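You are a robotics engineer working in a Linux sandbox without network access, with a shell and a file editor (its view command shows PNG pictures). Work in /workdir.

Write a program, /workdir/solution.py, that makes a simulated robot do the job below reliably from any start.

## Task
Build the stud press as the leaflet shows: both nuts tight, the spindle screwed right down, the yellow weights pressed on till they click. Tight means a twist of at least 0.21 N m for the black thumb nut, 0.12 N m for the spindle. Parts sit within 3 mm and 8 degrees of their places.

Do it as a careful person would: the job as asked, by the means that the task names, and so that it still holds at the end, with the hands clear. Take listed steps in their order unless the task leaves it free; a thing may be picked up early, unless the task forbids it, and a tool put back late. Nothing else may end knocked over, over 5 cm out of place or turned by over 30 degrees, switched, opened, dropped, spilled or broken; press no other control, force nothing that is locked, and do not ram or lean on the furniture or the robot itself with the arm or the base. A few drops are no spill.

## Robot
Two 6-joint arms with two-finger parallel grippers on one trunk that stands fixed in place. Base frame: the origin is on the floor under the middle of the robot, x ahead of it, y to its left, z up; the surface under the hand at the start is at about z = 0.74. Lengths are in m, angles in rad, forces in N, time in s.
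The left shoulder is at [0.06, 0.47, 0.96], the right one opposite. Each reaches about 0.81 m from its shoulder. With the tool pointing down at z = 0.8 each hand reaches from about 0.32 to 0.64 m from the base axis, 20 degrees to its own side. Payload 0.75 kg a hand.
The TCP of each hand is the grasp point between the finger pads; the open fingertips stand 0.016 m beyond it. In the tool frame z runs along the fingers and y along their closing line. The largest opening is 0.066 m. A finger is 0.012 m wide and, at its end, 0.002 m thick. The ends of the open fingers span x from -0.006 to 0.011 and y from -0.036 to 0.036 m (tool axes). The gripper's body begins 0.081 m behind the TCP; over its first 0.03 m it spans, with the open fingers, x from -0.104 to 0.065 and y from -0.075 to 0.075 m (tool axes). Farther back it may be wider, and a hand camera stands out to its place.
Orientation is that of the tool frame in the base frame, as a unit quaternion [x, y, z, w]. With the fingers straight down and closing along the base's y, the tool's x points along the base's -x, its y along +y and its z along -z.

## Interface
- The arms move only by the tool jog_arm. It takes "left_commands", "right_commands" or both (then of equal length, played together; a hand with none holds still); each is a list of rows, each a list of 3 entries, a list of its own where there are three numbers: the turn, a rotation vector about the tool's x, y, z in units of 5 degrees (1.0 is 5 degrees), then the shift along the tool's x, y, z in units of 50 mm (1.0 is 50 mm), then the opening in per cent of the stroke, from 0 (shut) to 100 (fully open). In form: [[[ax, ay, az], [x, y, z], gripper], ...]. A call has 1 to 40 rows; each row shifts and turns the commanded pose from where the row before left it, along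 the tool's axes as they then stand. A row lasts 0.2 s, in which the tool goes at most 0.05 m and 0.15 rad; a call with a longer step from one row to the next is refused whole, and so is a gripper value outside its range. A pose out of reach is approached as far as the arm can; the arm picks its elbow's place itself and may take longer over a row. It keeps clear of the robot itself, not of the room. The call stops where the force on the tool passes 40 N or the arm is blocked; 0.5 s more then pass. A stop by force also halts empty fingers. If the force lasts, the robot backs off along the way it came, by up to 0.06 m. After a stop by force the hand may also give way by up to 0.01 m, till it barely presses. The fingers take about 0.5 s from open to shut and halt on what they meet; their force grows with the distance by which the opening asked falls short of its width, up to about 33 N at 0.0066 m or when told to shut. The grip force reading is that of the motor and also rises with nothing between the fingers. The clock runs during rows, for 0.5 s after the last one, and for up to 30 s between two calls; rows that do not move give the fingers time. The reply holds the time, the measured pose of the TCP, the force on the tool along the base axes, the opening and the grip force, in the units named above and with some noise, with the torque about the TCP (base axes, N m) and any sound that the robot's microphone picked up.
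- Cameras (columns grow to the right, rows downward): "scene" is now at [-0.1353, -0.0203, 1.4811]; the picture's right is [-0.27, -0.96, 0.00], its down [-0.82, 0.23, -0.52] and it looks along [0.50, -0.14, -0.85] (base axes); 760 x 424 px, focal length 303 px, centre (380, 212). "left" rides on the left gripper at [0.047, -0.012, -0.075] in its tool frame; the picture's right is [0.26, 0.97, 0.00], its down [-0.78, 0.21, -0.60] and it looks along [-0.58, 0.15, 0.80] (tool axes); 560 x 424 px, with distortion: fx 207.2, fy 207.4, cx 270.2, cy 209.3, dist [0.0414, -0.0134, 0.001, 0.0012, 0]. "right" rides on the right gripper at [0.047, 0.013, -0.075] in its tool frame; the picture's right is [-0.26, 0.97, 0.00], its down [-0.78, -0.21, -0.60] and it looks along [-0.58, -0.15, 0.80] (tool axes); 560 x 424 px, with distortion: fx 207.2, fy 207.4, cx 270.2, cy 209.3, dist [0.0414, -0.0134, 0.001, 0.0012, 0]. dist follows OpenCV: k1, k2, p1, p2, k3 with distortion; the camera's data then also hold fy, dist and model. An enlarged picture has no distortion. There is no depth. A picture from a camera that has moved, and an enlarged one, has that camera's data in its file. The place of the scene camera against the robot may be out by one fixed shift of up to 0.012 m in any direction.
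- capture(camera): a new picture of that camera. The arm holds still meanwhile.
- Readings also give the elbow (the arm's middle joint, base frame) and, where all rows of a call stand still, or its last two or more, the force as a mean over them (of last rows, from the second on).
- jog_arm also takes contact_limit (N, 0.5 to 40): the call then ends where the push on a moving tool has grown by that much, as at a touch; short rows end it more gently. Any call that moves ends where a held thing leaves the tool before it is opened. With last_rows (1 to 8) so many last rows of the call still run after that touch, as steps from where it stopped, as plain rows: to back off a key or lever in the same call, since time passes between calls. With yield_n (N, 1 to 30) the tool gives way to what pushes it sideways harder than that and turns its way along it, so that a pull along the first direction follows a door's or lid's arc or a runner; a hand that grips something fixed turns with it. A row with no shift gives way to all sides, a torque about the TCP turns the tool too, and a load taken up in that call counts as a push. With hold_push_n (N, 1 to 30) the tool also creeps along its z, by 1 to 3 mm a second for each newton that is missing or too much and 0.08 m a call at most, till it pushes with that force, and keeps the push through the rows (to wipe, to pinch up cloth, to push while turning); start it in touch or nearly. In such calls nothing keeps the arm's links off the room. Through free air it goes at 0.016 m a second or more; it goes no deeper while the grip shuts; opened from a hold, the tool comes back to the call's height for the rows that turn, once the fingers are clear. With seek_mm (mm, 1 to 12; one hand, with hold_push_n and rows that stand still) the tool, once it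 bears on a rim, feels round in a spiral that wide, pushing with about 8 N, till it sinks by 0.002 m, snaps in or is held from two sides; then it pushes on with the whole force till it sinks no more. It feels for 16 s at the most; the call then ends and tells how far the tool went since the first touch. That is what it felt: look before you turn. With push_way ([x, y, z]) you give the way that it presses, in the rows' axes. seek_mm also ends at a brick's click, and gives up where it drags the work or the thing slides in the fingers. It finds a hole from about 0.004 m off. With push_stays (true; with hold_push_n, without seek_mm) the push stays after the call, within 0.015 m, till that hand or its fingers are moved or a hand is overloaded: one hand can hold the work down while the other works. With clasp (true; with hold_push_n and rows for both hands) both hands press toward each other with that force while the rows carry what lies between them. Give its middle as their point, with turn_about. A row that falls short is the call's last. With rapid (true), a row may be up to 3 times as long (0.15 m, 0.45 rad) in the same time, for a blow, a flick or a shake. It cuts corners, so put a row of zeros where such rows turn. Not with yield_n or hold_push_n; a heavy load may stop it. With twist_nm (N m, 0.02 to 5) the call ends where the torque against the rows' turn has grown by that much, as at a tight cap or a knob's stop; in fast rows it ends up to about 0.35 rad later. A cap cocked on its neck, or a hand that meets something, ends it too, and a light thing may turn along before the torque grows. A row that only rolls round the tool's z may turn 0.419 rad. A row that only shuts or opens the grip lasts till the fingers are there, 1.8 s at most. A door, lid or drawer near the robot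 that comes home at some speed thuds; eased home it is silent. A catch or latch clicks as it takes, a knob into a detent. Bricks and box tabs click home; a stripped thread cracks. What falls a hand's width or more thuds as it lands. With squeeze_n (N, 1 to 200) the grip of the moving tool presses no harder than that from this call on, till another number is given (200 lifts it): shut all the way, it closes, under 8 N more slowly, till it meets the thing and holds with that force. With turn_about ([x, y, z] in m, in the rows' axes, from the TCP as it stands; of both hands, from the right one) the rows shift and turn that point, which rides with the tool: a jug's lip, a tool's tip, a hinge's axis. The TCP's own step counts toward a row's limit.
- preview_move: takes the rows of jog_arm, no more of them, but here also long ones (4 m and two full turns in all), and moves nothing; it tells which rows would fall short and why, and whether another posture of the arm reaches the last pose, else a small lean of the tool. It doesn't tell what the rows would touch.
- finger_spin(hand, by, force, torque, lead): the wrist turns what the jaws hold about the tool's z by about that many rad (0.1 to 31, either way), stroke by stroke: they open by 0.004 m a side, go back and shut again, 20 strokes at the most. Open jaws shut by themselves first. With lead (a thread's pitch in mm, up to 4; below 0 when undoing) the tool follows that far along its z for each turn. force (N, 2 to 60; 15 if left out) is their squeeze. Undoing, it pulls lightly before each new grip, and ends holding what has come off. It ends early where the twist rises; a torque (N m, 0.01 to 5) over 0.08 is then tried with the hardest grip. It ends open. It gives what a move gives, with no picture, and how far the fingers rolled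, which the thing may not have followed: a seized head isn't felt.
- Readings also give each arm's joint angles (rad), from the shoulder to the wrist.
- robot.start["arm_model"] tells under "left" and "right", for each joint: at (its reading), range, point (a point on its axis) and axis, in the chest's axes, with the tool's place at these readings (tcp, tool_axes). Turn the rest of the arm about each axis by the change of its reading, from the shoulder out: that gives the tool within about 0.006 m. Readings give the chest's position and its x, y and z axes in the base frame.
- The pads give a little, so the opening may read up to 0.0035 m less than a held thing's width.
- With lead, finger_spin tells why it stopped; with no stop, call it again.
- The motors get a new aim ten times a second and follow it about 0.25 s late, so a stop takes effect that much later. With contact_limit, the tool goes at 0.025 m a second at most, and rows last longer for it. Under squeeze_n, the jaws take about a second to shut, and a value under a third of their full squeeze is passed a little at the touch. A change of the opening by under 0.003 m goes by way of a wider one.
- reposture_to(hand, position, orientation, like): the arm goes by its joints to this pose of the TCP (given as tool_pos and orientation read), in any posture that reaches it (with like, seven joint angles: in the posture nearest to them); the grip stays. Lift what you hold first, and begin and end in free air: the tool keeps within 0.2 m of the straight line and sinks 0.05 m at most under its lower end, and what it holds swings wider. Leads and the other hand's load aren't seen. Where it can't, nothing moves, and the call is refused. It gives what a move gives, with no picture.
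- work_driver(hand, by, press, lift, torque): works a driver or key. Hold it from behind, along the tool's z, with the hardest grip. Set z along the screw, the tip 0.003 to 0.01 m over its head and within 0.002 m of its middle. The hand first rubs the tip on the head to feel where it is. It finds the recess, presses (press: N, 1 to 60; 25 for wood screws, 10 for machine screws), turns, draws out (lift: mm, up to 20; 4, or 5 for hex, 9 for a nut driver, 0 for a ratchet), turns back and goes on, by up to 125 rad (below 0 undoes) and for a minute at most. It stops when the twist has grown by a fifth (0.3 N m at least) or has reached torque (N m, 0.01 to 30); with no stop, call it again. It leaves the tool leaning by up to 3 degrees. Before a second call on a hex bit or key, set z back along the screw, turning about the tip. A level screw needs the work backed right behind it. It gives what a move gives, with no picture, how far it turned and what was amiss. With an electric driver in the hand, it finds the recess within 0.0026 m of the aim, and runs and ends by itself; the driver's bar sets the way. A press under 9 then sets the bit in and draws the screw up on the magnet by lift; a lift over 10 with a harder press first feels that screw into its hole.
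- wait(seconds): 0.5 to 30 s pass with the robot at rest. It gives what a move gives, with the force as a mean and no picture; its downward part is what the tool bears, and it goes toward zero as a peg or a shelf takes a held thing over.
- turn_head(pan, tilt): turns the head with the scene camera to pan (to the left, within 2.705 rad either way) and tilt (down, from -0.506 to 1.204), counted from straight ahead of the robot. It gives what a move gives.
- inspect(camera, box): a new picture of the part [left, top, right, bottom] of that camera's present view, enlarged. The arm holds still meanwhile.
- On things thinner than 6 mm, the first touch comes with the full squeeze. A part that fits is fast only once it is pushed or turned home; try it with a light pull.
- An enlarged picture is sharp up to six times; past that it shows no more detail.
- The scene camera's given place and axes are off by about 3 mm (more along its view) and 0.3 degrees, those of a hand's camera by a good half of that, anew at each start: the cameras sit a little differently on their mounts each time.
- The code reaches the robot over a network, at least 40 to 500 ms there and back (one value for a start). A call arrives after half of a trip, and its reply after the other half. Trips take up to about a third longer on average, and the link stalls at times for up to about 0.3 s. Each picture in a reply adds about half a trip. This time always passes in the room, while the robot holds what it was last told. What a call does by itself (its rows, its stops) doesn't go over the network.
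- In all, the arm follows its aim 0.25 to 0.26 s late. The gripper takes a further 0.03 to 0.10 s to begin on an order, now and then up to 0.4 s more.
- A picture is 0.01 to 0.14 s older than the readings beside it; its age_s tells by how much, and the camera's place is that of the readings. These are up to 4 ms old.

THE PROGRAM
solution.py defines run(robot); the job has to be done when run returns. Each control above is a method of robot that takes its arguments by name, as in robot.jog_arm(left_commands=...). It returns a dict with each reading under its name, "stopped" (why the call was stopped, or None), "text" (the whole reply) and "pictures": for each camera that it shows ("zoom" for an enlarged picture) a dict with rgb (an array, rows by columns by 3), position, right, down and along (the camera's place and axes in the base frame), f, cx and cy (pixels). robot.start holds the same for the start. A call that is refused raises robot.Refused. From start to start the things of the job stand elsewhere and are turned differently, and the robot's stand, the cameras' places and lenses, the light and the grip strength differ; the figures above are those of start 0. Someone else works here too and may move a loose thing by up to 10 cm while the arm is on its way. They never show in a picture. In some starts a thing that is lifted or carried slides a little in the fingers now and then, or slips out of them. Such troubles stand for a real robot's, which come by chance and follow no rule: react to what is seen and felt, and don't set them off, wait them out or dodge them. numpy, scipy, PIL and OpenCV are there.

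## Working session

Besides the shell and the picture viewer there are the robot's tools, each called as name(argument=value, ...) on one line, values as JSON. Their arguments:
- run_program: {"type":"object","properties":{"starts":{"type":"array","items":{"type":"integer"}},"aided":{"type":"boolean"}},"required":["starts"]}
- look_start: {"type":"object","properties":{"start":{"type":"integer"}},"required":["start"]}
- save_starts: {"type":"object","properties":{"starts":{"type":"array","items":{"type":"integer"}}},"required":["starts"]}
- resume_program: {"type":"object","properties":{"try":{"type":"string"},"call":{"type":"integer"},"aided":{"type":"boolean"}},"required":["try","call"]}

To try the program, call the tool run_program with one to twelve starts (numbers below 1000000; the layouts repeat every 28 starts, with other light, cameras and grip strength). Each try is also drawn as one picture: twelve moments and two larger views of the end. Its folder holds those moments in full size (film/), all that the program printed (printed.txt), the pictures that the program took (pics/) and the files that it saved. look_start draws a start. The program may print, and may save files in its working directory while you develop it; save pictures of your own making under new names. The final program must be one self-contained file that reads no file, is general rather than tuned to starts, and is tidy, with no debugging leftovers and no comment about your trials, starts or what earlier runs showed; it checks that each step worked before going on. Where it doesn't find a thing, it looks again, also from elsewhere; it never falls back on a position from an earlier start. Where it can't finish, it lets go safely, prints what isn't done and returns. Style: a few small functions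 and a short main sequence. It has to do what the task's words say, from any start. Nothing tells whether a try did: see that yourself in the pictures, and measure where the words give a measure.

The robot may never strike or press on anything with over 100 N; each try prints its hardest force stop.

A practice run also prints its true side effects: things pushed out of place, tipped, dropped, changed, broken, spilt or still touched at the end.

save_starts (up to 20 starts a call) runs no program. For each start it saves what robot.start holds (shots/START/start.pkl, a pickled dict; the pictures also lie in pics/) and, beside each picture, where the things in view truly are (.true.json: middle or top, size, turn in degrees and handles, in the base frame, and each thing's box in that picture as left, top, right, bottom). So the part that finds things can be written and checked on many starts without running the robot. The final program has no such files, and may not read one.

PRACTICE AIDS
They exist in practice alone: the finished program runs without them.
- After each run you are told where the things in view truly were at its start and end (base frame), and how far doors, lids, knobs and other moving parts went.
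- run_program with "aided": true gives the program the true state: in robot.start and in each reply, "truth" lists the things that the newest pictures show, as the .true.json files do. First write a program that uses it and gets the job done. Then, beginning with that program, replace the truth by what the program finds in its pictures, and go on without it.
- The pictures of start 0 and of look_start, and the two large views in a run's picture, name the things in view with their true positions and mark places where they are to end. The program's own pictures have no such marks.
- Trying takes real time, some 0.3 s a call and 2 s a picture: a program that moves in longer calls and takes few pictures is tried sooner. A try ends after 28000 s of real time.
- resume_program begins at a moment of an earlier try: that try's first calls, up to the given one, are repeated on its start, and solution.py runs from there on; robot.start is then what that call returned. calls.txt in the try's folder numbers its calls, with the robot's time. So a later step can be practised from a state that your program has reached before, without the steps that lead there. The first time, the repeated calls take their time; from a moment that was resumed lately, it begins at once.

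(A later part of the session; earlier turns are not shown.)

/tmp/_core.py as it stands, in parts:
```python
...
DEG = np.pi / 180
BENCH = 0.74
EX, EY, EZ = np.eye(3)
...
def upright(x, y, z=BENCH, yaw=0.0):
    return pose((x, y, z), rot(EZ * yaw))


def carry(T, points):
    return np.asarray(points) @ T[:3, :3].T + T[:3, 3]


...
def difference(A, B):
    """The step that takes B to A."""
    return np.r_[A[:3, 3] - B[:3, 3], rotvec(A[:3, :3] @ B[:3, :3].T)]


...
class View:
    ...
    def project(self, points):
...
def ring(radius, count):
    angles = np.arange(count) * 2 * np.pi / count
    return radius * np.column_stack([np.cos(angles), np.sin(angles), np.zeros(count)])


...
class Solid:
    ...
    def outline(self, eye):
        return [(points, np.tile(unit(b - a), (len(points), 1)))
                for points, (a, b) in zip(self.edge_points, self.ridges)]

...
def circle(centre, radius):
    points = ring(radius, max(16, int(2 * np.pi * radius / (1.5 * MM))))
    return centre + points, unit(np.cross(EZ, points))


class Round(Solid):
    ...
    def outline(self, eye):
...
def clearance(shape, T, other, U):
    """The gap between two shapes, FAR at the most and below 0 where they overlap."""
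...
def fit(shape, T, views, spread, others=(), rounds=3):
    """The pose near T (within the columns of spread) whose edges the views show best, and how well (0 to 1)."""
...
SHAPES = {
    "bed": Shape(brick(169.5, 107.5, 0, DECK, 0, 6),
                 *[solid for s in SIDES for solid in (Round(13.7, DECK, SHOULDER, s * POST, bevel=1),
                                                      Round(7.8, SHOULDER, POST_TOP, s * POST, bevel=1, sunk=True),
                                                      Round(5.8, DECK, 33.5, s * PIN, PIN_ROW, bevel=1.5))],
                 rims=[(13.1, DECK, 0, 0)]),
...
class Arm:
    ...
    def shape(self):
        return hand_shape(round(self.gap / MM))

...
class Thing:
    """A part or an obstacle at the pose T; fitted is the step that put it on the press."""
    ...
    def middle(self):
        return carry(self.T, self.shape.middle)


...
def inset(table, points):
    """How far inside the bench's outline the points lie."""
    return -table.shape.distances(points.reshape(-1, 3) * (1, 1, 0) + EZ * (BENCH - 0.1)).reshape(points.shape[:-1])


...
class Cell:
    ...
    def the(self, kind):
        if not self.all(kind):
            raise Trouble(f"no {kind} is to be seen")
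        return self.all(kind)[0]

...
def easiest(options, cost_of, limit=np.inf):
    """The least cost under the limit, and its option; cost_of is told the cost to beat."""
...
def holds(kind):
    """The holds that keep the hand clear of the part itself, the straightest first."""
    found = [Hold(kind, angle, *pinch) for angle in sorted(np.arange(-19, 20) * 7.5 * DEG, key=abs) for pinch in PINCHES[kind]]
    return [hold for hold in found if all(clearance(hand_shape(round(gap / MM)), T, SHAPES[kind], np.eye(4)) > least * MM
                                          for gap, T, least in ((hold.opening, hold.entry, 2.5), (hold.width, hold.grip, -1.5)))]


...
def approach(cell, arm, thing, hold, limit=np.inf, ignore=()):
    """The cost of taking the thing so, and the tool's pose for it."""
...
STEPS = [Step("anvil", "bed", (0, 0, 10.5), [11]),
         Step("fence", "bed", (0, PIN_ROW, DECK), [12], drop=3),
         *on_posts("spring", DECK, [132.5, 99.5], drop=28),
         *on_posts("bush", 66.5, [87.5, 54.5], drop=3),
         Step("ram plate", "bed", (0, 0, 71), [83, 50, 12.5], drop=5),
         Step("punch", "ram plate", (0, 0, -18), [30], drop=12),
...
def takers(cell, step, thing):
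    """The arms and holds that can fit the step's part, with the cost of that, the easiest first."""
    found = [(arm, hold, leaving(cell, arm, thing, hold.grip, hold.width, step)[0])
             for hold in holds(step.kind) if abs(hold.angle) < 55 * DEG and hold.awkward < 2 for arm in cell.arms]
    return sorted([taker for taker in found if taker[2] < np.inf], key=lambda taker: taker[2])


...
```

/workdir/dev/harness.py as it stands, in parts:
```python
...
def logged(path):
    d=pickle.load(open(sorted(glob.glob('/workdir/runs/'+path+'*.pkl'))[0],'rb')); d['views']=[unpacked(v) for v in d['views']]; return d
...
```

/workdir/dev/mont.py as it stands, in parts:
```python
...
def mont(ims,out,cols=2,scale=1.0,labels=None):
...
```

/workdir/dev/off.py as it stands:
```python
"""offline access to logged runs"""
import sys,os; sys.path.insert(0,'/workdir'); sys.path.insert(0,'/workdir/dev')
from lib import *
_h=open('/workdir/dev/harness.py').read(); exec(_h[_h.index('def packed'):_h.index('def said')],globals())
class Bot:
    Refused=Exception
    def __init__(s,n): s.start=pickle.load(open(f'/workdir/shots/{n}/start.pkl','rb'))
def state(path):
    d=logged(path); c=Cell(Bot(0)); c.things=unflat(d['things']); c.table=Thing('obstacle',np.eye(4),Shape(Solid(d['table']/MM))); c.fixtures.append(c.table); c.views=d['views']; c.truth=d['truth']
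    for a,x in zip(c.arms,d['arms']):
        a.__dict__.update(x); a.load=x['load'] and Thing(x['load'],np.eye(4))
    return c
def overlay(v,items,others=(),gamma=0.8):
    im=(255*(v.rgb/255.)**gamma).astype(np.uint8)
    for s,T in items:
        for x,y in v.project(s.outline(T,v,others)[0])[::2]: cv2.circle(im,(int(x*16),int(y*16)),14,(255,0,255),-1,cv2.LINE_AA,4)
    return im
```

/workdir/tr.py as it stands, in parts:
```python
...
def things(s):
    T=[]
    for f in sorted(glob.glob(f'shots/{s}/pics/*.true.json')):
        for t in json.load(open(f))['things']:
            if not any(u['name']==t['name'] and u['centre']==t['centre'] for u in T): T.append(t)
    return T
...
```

```bash
cd /workdir && cat > /tmp/t.py <<'E'
from off import *
ims=[]
for p in ('032_start1/v0953','032_start1/v1126','032_start3/v0982','032_start8/v0959','032_start12/v1636','031_start2/v1012'):
    d=logged(p+'_check'); v=d['views'][1]; sh=SHAPES['spindle']
    near=fit(sh,d['T0'],d['views'],d['spread']); print(p,'near q %.2f'%near[1],np.round(difference(near[0],d['T0'])*np.r_[[1e3]*3,[57.3]*3],1),'used',np.round(difference(d['T'],d['T0'])*np.r_[[1e3]*3,[57.3]*3],1),len(sh.outline(d['T0'],v)[0]),len(sh.outline(d['T'],v)[0]))
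    im=(255*(v.rgb/255.)**0.6).astype(np.uint8); s=2
    c=v.project(carry(d['T0'],EZ*0.036)).astype(int); x0,y0=max(c[0]-60,0),max(c[1]-150,0); im=cv2.resize(im[y0:y0+300,x0:x0+120],None,fx=s,fy=s,interpolation=cv2.INTER_CUBIC)
    for T,col in ((d['T0'],(0,255,0)),(d['T'],(255,0,255))):
        pts=np.vstack([sh.outline(T,v)[0],carry(T,ring(0.006,10))])
        for x,y in (v.project(pts)-(x0,y0)+0.5)*s-0.5: cv2.circle(im,(int(x*16),int(y*16)),12,col,-1,cv2.LINE_AA,4)
    ims.append(im)
mont(ims,'pics/m.png',6)
E
./py /tmp/t.py 2>&1 | tail
```

```text
032_start1/v0953 near q 0.40 [-0.4 -0.1  0.  -0.3  2.7  0. ] used [15.   3.4  3.   2.2 -7.3 -0.3] 68 89
032_start1/v1126 near q 0.54 [ 1.7  0.4  0.5  0.4 -0.2 -0. ] used [ 1.7  0.4  0.5  0.4 -0.2 -0. ] 85 86
032_start3/v0982 near q 0.58 [ 0.2 -1.   0.3 -0.2 -0.3 -0. ] used [ 0.2 -1.   0.3 -0.2 -0.3 -0. ] 82 83
032_start8/v0959 near q 0.50 [-0.7 -0.4  0.2 -0.5  0.7  0. ] used [-0.7 -0.4  0.2 -0.5  0.7  0. ] 70 71
032_start12/v1636 near q 0.57 [ 0.9  0.3  0.4  0.2 -0.8 -0. ] used [ 0.8  0.2  0.4  0.2 -0.8 -0. ] 69 72
031_start2/v1012 near q 0.57 [ 2.1  0.1  0.3  0.1 -0.1 -0. ] used [ 1.4  0.1  0.4  0.1 -0.2 -0. ] 86 84
```

View /workdir/pics/m.png

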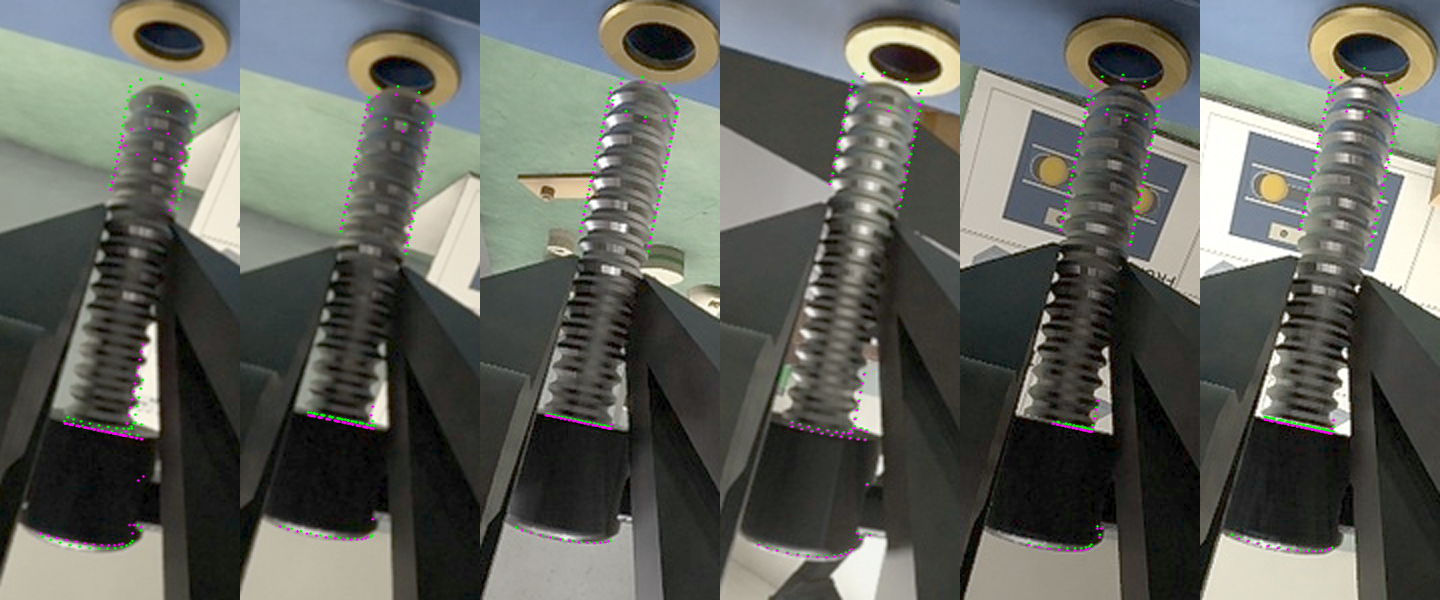

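```bash
cd /workdir && for s in 6 10; do echo "== $s"; awk '/step1:fence/{p=1} /DONE step1:/{p=0} p' runs/032_start$s/log.txt | grep -E "> pick|> shift|TROUB|bed bed" | sed 's/\[ */[/g; s/  */ /g' | cut -c1-150 | head -32 | awk '/shift/{ if(n++>1) next} {print}'; done; grep -E "> tow|hauled|bed bed" runs/032_start6/log.txt | head -8 | cut -c1-140
```

```text
== 6
[318 535] > shift [fence@[659, -86, 740]] [[L hold0~0w18 0.4443] [L hold-7~0w18 0.5149] [R hold7~0w18 0.6526]]
[318 535] > pick R fence@[659, -86, 740] hold-52~7w18
[347 578] > shift [fence@[284, -103, 782]/90] [[L hold0~0w18 0.4443] [L hold-7~0w18 0.5149] [R hold7~0w18 0.6681]]
[347 578] > pick R fence@[284, -103, 782]/90 hold-60~0w18
[372 601] > pick R fence@[278, -92, 782]/90 hold-60~0w18
[398 623] > pick R fence@[279, -95, 782]/90 hold-60~0w18
[423 644] > pick R fence@[278, -93, 782]/90 hold-60~0w18
[449 666] > pick R fence@[276, -94, 782]/90 hold-60~0w18
[475 688] TROUBLE do_step Trouble("the fence can't be brought into a good grip")
[487 699] follow_bed bed [345.9 4.5 740. ] lean 0.0 d [0.5 -0.4 0. ] [0. 0. 0.3] q 0.49
[487 699] bed bed@[345, 5, 740] -70 lacks [] clutter 6
[487 699] > pick R fence@[275, -93, 782]/90 hold-60~0w18
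[514 732] > pick R fence@[277, -93, 782]/90 hold-60~0w18
[541 754] > pick R fence@[278, -95, 782]/90 hold-60~0w18
[566 776] > pick R fence@[276, -94, 782]/90 hold-60~0w18
[595 801] > pick R fence@[278, -93, 782]/90 hold-60~0w18
[623 825] > pick R fence@[274, -96, 782]/90 hold-60~0w18
[650 849] TROUBLE set_down Trouble("the fence isn't where it was")
[662 860] follow_bed bed [345.9 4.5 740. ] lean 0.0 d [0.5 -0.4 0. ] [0. 0. 0.3] q 0.49
[696 988] bed bed@[345, 5, 740] -70 lacks [] clutter 7
[696 988] > pick R fence@[275, -93, 782]/90 hold-60~0w18
== 10
[206 302] > shift [fence@[342, -195, 740]] [[L hold0~0w18 0.3729] [L hold7~0w18 0.4256] [L hold-7~0w18 0.4441]]
[206 302] > pick R fence@[342, -195, 740] hold0~0w18
[238 349] > shift [fence@[299, -181, 740]] [[L hold0~0w18 0.3729] [L hold7~0w18 0.4256] [L hold-7~0w18 0.4441]]
[238 349] > pick R fence@[299, -181, 740] hold0~0w18
[266 375] > pick R fence@[299, -179, 740] hold0~0w18
[289 397] > pick R fence@[300, -180, 740] hold0~0w18
[315 421] > pick R fence@[300, -180, 740] hold0~0w18
[341 444] > pick R fence@[302, -179, 740] hold0~0w18
[366 468] TROUBLE do_step Trouble("the fence can't be brought into a good grip")
[378 479] follow_bed bed [351.4 7.2 740. ] lean 0.0 d [0.4 -0.1 0. ] [0. 0. 0.1] q 0.55
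[378 479] bed bed@[351, 7, 740] -46 lacks [] clutter 5
[378 479] > pick R fence@[301, -181, 740] hold0~0w18
[405 516] > pick R fence@[299, -181, 740] hold7~0w18
[420 528] TROUBLE do_step Trouble('the fence sits badly in the fingers')
[442 546] follow_bed bed [351.4 7.2 740. ] lean 0.0 d [0.4 -0.1 0. ] [0. 0. 0.1] q 0.55
[442 546] bed bed@[351, 7, 740] -46 lacks [] clutter 5
[442 546] > pick R fence@[321, -178, 740] hold0~0w18
[469 582] > pick R fence@[301, -180, 740] hold0~0w18
[495 606] > pick R fence@[299, -180, 740] hold0~0w18
[519 628] > pick R fence@[299, -179, 740] hold0~0w18
[543 650] > pick R fence@[300, -179, 740] hold0~0w18
[  80    206]   bed bed@[462, 44, 740] -80 lacks [] clutter 7
[ 167    300] > tow L 0.09
[ 188    330]    hauled, left [ 1.6  0.8 -4. ] F [ 12.8  -6.1 -16. ] T [-110.  330.  -70.] gap 13.8 
[ 204    378]   bed bed@[325, 89, 740] -20 lacks [] clutter 7
[ 256    451] > tow L 0.09
[ 273    482]    hauled, left [-4.9 -0.7  2.5] F [ 0.6 20.6 -1.1] T [-100. -130.    0.] gap 14.4 
[ 283    491]   bed bed@[346, 5, 740] -70 lacks [] clutter 7
[ 487    699]     follow_bed bed [345.9   4.5 740. ] lean 0.0 d [ 0.5 -0.4  0. ] [0.  0.  0.3] q 0.49
```

```bash
cd /workdir && cat > dev/map.py <<'E'
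"""top view of a cell"""
from off import *
def top(c,marks=(),s=700):
    im=np.full((int(0.62*s),int(1.25*s),3),255,np.uint8); px=lambda P:np.column_stack([(0.65-P[:,1])*s,(0.78-P[:,0])*s]).astype(np.int32)
    cv2.polylines(im,[cv2.convexHull(px(c.table.shape.corners))],True,(0,160,0),1)
    for t in c.things:
        for so in t.shape.solids: cv2.polylines(im,[cv2.convexHull(px(carry(t.T,so.corners)))],True,(150,150,150) if t.kind=='obstacle' else (0,0,0),1)
        if t.kind in SHAPES: cv2.putText(im,t.kind[:3],tuple(int(v) for v in px(t.middle[None])[0]),0,0.35,(200,0,0),1)
    for a in c.arms: cv2.circle(im,tuple(int(v) for v in px(a.points[1][None])[0]),int(0.555*s),(0,0,255),1)
    for P,col in marks: cv2.circle(im,tuple(int(v) for v in px(np.array(P)[None])[0]),2,col,-1)
    return im
E
cat > /tmp/t.py <<'E'
from map import *
import time
ims=[]
for p in ('032_start10/s0366','032_start6/s0475'):
    c=state(p); f=c.the('fence'); able=takers(c,STEPS[1],f); print(p,[(a.name[0],round(h.angle/DEG),round(k,1)) for a,h,k in able])
    c.things.remove(f); R=c.arms[1]; h0=holds('fence')[0]; marks=[]; out=[]
    for x in np.arange(0.24,0.6,0.02):
        for y in np.arange(-0.24,0.2,0.02):
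            b=(99,)
            for yaw in np.arange(0,180,30)*DEG:
                T=upright(x,y,BENCH,yaw); th=Thing('fence',T)
                if min(clearance(th.shape,T,o.shape,o.T) for o in c.things)<0.01: continue
                a=approach(c,R,th,h0,20)[0]
                if a>20: continue
                k=easiest(able,lambda t,m:t[2]+approach(c,t[0],th,t[1],m-t[2])[0],40)[0]; b=min(b,(round(a+k,1),round(a,1),round(k,1),round(x,2),round(y,2),round(yaw/DEG),round(float(inset(c.table,T[None,:3,3])[0]),3)))
            if b[0]<99: out.append(b); marks.append(((x,y,0),(0,200,0) if b[0]<12 else (255,150,0)))
    print(np.array(sorted(out)[:4]).tolist()); ims.append(top(c,marks))
mont(ims,'pics/m.png',2)
E
time ./py /tmp/t.py 2>&1 | tail | cut -c1-500
```

```text
032_start10/s0366 [('l', 0, np.float64(0.4)), ('l', 7, np.float64(0.4)), ('l', -7, np.float64(0.4)), ('l', -15, np.float64(62.5)), ('r', -15, np.float64(64.6))]
[[1.5, 0.6, 1.0, 0.26, -0.04, 0.0, 0.007], [2.1, 0.9, 1.3, 0.24, -0.02, 0.0, -0.013], [2.2, 0.9, 1.3, 0.24, -0.06, 0.0, -0.013], [2.2, 0.9, 1.3, 0.24, -0.04, 0.0, -0.013]]
032_start6/s0475 [('l', 0, np.float64(0.4)), ('l', -7, np.float64(0.5)), ('r', 7, np.float64(0.7)), ('r', -7, np.float64(0.8)), ('l', 7, np.float64(1.7)), ('r', 0, np.float64(1.7)), ('l', -15, np.float64(62.6)), ('r', -15, np.float64(62.7))]
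[[1.8, 0.6, 1.2, 0.26, -0.18, 0.0, 0.04], [1.8, 0.6, 1.2, 0.26, -0.16, 0.0, 0.04], [1.8, 0.6, 1.2, 0.26, -0.14, 0.0, 0.04], [1.8, 0.6, 1.2, 0.26, -0.12, 0.0, 0.04]]
real	0m32.359s
user	0m33.593s
sys	0m0.143s
```

View /workdir/pics/m.png

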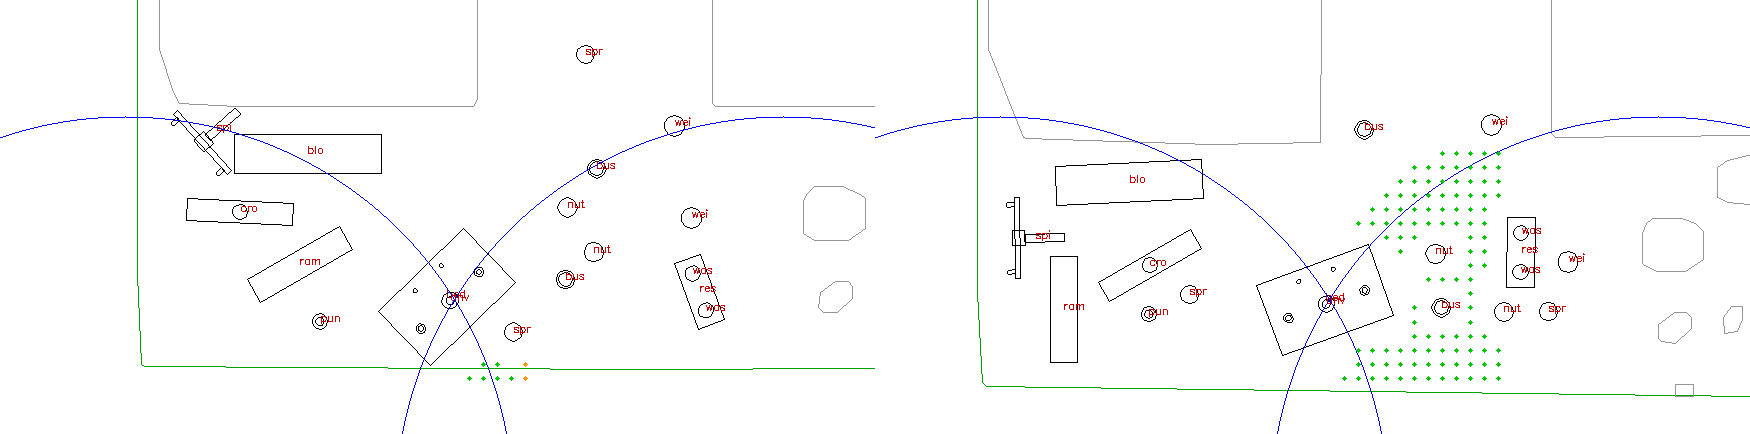

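```bash
cd /workdir && ls && wc -l src/*.py
```

```text
__pycache__
build.sh
dev
old
ortho.py
pics
py
runs
sheet.py
shots
solution.py
src
start0
tr.py
   113 src/a_math.py
   197 src/b_view.py
   246 src/c_shape.py
    53 src/d_parts.py
   270 src/e_arm.py
    51 src/f_calib.py
   220 src/g_find.py
   250 src/h_cell.py
   269 src/i_grip.py
   173 src/j_bed.py
   184 src/k_fit.py
    97 src/l_screw.py
    63 src/m_main.py
  2186 total
```

```bash
cd /workdir && cat src/i_grip.py
```

```text
# ---------------------------------------------------------------- picking up and setting down

PINCH = pose(np.array([3.5, 0, TIP - 3]) * MM)
PINCHES = {  # where the fingers may pinch each part: its width and the height (mm), and what else Hold takes
    "anvil": [(24, 15.5)], "spring": [(26, 33)], "bush": [(20, 10), (26.7, 2.2)], "ram plate": [(37.7, 5.5)], "punch": [(22, 36)],
    "cross bar": [(31.8, 5.5)], "washer": [(22, -0.5), (22, 4)], "nut": [(27.6, 6)], "weight": [(29.8, 7)],
    "fence": [*[(18, 6.5, x, (0, 0, 0), skew) for x in (0, 28, -28) for skew in (0, 20, -20, 40, -40)],
              *[(15.7, 7.8, 0, (a * 90, 0, 0)) for a in SIDES]],
    "spindle": [(21.5, 63), *[(12, height, 0, (0, 0, 90)) for height in (38, 31, 24)],
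                *[(7.5, 67.2, a * 26, (b * 90, 0, 0)) for a in SIDES for b in SIDES]]}
HOVER = 0.05
BACK = pose(-EZ * HOVER)


class Hold:
    """A way to hold a part; grip is the tool's pose in the part's axes.

    The hand is leant by angle and turned by turn (degrees). With a skew it comes in askew, and
    the part swings into line as the fingers close. In a shallow hold the fingertips touch the bench.
    """

    def __init__(self, kind, angle, width, height, x=0, turn=(0, 0, 0), skew=0):
        self.angle, self.shallow = angle, kind == "washer" and height > 0
        self.awkward = abs(skew) / 10 + abs(x) / 10 + self.shallow * (1 + abs(angle) / (8 * DEG))
        self.width, self.opening = width * MM, (width + 13 + abs(skew) * 0.9) * MM
        depth = pose(EX * PINCH[0, 3] * (kind in THREADED and not angle) + EZ * 2.5 * MM * np.sin(angle) ** 2)
        spot = pose((x * MM, 0, height * MM), rot(np.array(turn) * DEG)) @ pose(EZ * 4.3 * MM * np.sin(2 * abs(angle)))
        self.grip, self.entry = (spot @ pointing_down((0, 0, 0), yaw) @ turned(EY, angle) @ inverse(PINCH) @ depth
                                 for yaw in (0, skew * DEG))


@lru_cache(maxsize=None)
def holds(kind):
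    """The holds that keep the hand clear of the part itself, the straightest first."""
    found = [Hold(kind, angle, *pinch) for angle in sorted(np.arange(-19, 20) * 7.5 * DEG, key=abs) for pinch in PINCHES[kind]]
    return [hold for hold in found if all(clearance(hand_shape(round(gap / MM)), T, SHAPES[kind], np.eye(4)) > least * MM
                                          for gap, T, least in ((hold.opening, hold.entry, 2.5), (hold.width, hold.grip, -1.5)))]


def turns(kind, T, free=False):
    """T, and T turned about the part's axis in the ways that make no difference."""
    return [T @ turned(EZ, angle) for angle in np.arange(0, 360, 15 if free or kind in ROUND else 180) * DEG]


def approach(cell, arm, thing, hold, limit=np.inf, ignore=()):
    """The cost of taking the thing so, and the tool's pose for it."""
    def cost_of(T, limit):
        penalty = hold.awkward + (slant(T) / (25 * DEG)) ** 2 + (T[2, 1] / 0.4) ** 2
        return penalty + strain(cell, arm, T, hold.opening, -HOVER * T[:3, 2], [thing, *ignore], limit - penalty)

    poses = [T @ hold.entry for T in turns(thing.kind, thing.T)]
    return easiest([T for T in poses if abs(T[2, 1]) < 0.5 and T[2, 2] < -0.55], cost_of, limit)


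def hiding(cell, arm, *things):
    return [(other.shape, other.T) for other in cell.besides(*things)] + ([(arm.load.shape, carried(arm))] if arm.load else [])


def align(cell, arm, views):
    """Corrects the press's place on the bench, and the hand's height and lean, by the press's edges; says whether they show."""
    frame = [cell.bed] + [thing for thing in cell.built if thing.kind in FLAT]
    T, quality = refit(Group(frame), cell.bed.T, views, spreads(1.5, 1, 0.4, 1), hiding(cell, arm, *frame))
    if quality > 0.25:
        cell.relocate(cell.bed, upright(*T[:2, 3], BENCH, heading(T)))
        arm.fix = cell.bed.T @ inverse(T) @ arm.fix
        for view in views:
            view.T = cell.bed.T @ inverse(T) @ view.T
    return quality > 0.25


def on_press(cell, thing):
    spot = carry(inverse(cell.bed.T), thing.middle)
    return thing is not cell.bed and ((cell.bed.shape.low < spot) & (spot < cell.bed.shape.high + EZ)).all()


def measure(cell, arm, thing, spread):
    """Looks at a thing with the hand's camera and corrects its pose; says whether it is there."""
    view = arm.look(cell.bench)
    close = arm.zoom(view, thing.middle, thing.shape.radius + abs(spread[:3]).max())
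    if on_press(cell, thing):
        align(cell, arm, [view, close])
    T, quality = refit(thing.shape, thing.T, [view, close], spread, hiding(cell, arm, thing))
    share, free = coverage(thing.kind, T, view, cell.besides(thing))
    if quality < (0.28 if share > 0.3 * free - 0.05 else 0.43):
        return False
    cell.relocate(thing, T)
    return True


def expect(cell, arm, thing, spread):
    thing.doubted = not measure(cell, arm, thing, spread)
    if thing.doubted:
        raise Trouble(f"the {thing.kind} isn't where it was")


def pick(cell, arm, thing, hold):
    """Comes over a thing, looks again on the way down, grips it and lifts it."""
    arm.opening = hold.opening
    for _ in range(3):
        T, planned = approach(cell, arm, thing, hold)[1], thing.T
        if T is None:
            raise Trouble(f"the {thing.kind} can't be taken as planned")
        grip = inverse(thing.T) @ T
        travel(cell, arm, T @ BACK)
        expect(cell, arm, thing, slack(thing.kind, thing.T, 5))
        if norm(difference(thing.T @ grip, T)[:3]) < 5 * MM and norm(difference(thing.T, planned)[3:]) < 8 * DEG:
            break
    arm.settle(thing.T @ grip @ BACK, 3, 8, 3, 2)
    arm.move(thing.T @ grip, stride=0.015, still=1)
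    expect(cell, arm, thing, slack(thing.kind, thing.T, 1.5))
    arm.settle(thing.T @ grip, 0.8, 1.5, 1.3, 3 if hold.shallow else 6)
    if hold.shallow:
        arm.push(2)
    arm.grip(0)
    arm.stand(2)
    if not -4.5 * MM < arm.gap - hold.width < 2 * MM:
        thing.doubted = True
        raise Trouble(f"the fingers missed the {thing.kind}")
    thing.T = thing.T @ grip @ inverse(hold.grip)
    measure(cell, arm, thing, spreads(1.5 + hold.awkward, 0.4, 1.5, 3 * (thing.kind not in ROUND)))
    cell.things.remove(thing)
    arm.load, arm.load_pose, arm.hold = thing, inverse(arm.tool) @ thing.T, hold
    arm.move(arm.drawn_in(raised(arm.tool, 0.045)), stride=0.012)


def check_load(cell, arm):
    """Looks at the held part and corrects its pose in the fingers; gives the picture."""
    thing, view, T = arm.load, arm.look(cell.bench), carried(arm)
    views = [view, arm.zoom(view, carry(T, thing.shape.middle), thing.shape.radius)]
    axes, lever = arm.tool[:3, :3].T, T[:3, 3] - carry(arm.tool, PINCH[:3, 3])
    spread = np.column_stack([np.r_[axis * size * MM, 0, 0, 0] for axis, size in zip(axes, (2, 0.3, 2))]
                             + [np.r_[np.cross(axis, lever), axis] * size * DEG for axis, size in zip(axes, (0.7, 4, 0.7))])
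    arm.load_pose = inverse(arm.tool) @ refit(thing.shape, T, views, spread)[0]
    return view


def tool_for(arm, T):
    """The tool's pose that puts its load at T."""
    return T @ inverse(arm.load_pose)


def carried(arm):
    return arm.tool @ arm.load_pose


def draw_back(arm, opening):
    arm.grip(opening)
    arm.stand(1)
    arm.move(arm.drawn_in(arm.tool @ BACK), stride=0.012)


def release(cell, arm):
    thing = arm.load
    thing.T, arm.load = carried(arm), None
    cell.things.append(thing)
    draw_back(arm, arm.gap + 9 * MM)
    return thing


def leave(cell, arm, grip, width, place, rise, ignore, limit):
    """The cost of bringing a part down to a place from rise above it, and of drawing back from it."""
    T, gap = place @ grip, width + 8 * MM
    cost = strain(cell, arm, T, gap, EZ * rise, ignore, limit)
    return cost if T[2, 2] < -0.99 or cost >= limit else max(cost, strain(cell, arm, T, gap, -HOVER * T[:3, 2], ignore, limit))


def reach_of(arm, points):
    return np.linalg.norm((points - arm.points[1])[..., :2], axis=-1)


def ways_to_lie(arm):
    """The poses on z = 0 in which the load may be left: upright, or on its side with the fingers level."""
    kind, side = arm.load.kind, unit(arm.load_pose[0, :3] * (1, 1, 0))
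    rolls = (0, 180) if kind == "spindle" else np.arctan2(*side[:2]) / DEG + np.array([0, 180])
    return [resting(kind)] * (kind != "spindle") + [resting(kind, 107 if kind == "bush" else 90, roll) for roll in rolls]


def free_spot(cell, arm, takers, keep_out):
    """Where to leave the load: clear of the things keep_out if it may be, and so that one of the takers (arm, hold, cost) can take it."""
    thing, grip = arm.load, inverse(arm.load_pose)
    spots = np.mgrid[0.24:0.62:0.02, -0.46:0.55:0.02, BENCH:1].reshape(3, -1).T

    def near(other, margin):
        return other.shape.distances(carry(inverse(other.T), spots + EZ * 4 * MM)) < margin

    spots = spots[(inset(cell.table, spots) > 0.04) & ~np.any([near(other, 0.03) for other in cell.things], 0)]
    costs = (np.linalg.norm(spots - carried(arm)[:3, 3], axis=1) / 0.4 + sum(near(other, 0.03) for other in keep_out)
             + sum(((reach_of(user, spots) - 0.4) / 0.15) ** 2 for user in {arm, *[taker[0] for taker in takers[:1]]}))

    def cost_of(option, limit):
        cost, place = option
        cost += (lean(place) > 1) * (3 if thing.kind in ("spindle", "punch") else 25) + (slant(place @ grip) / (35 * DEG)) ** 2
        if cost >= limit or inset(cell.table, carry(place, thing.shape.corners)).min() < 0.012:
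            return np.inf
        room = min(clearance(thing.shape, place, other.shape, other.T) for other in cell.things)
        if room < 0.01:
            return np.inf
        cost += (FAR - room) / 0.005 + 8 * sum(clearance(thing.shape, place, other.shape, other.T) < 0.02 for other in keep_out)
        cost += leave(cell, arm, grip, arm.hold.width, place, HOVER, (), limit - cost)
        if takers and cost < limit and (lean(place) < 1 or thing.kind in ("spindle", "punch")):
            there = Thing(thing.kind, place)
            cost += easiest(takers, lambda taker, most: taker[2] + approach(cell, taker[0], there, taker[1], most - taker[2])[0], limit - cost)[0]
        return cost

    found = easiest([(costs[k], upright(*spots[k], yaw) @ rest) for k in peaks(100 - costs, spots, 0.025, 100)
                     for rest in ways_to_lie(arm) for yaw in np.arange(0, 360, 30) * DEG], cost_of)[1]
    if not found:
        raise Trouble(f"there is no free spot for the {thing.kind}")
    return found[1]


def set_down(cell, arm, takers=(), keep_out=()):
    """Leaves the load on a free spot of the bench."""
    check_load(cell, arm)
    thing, place = arm.load, free_spot(cell, arm, takers, keep_out)
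    travel(cell, arm, tool_for(arm, raised(place, 0.03)))
    check_load(cell, arm)
    arm.move(tool_for(arm, raised(place, 0.005)), stride=0.01, still=1)
    arm.settle(tool_for(arm, raised(place, 0.003)), 3, 1.5, 1, 3)
    arm.move(raised(arm.tool, place[2, 3] - carried(arm)[2, 3] - 1 * MM), still=1, free=False)
    release(cell, arm)
    thing.T = pose(np.r_[thing.T[:2, 3], place[2, 3]], place[:3, :3])
    expect(cell, arm, thing, slack(thing.kind, thing.T, 4))


def lying_on(cell, things):
    """The loose parts that rest on any of these things."""
    return [other for other in cell.loose if any(
        thing.kind in FLAT and other.middle[2] > thing.middle[2] + 8 * MM
        and clearance(other.shape, other.T, thing.shape, thing.T) < 2 * MM for thing in things)]


def handiest(cell, things, ignore=()):
    """The least cost of taking one of these parts, and the arm, the part and the hold for it."""
    def cost_of(option, limit):
        _, thing, hold = option
        left_lying = 8 * (thing.kind != "spindle" and 62 * DEG < abs(hold.angle) > lean(thing.T) - 30 * DEG)
        return left_lying + approach(cell, *option, limit - left_lying, ignore)[0]

    return easiest([(arm, thing, hold) for thing in things for hold in holds(thing.kind) for arm in cell.arms], cost_of)


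def in_the_way(cell, things):
    """The loose parts that keep a hand from taking one of these, and the room that the hand needs."""
    found = handiest(cell, things, cell.loose)[1]
    if not found:
        raise Trouble(f"neither hand can take the {things[0].kind}")
    T, hand = approach(cell, *found, ignore=cell.loose)[1], hand_shape(round(found[2].opening / MM))
    room = [Thing("obstacle", U, hand) for U in (T, T @ BACK)]
    return [other for other in cell.loose if other is not found[1]
            and min(clearance(hand, part.T, other.shape, other.T) for part in room) < 8 * MM], room


def shift(cell, things, takers=(), keep_out=()):
    """Moves the handiest of these parts to a better spot on the bench, or first a part that is in its way."""
    if lying_on(cell, things):
        things, takers = lying_on(cell, things), ()
    cost, found = handiest(cell, things)
    if cost > CRAMPED:
        blocking, room = in_the_way(cell, things)
        other = handiest(cell, blocking)[1]
        if other:
            found, takers, keep_out = other, (), [*keep_out, *room]
    if not found:
        raise Trouble(f"neither hand can take the {things[0].kind}")
    pick(cell, *found)
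    set_down(cell, found[0], takers, keep_out)
```

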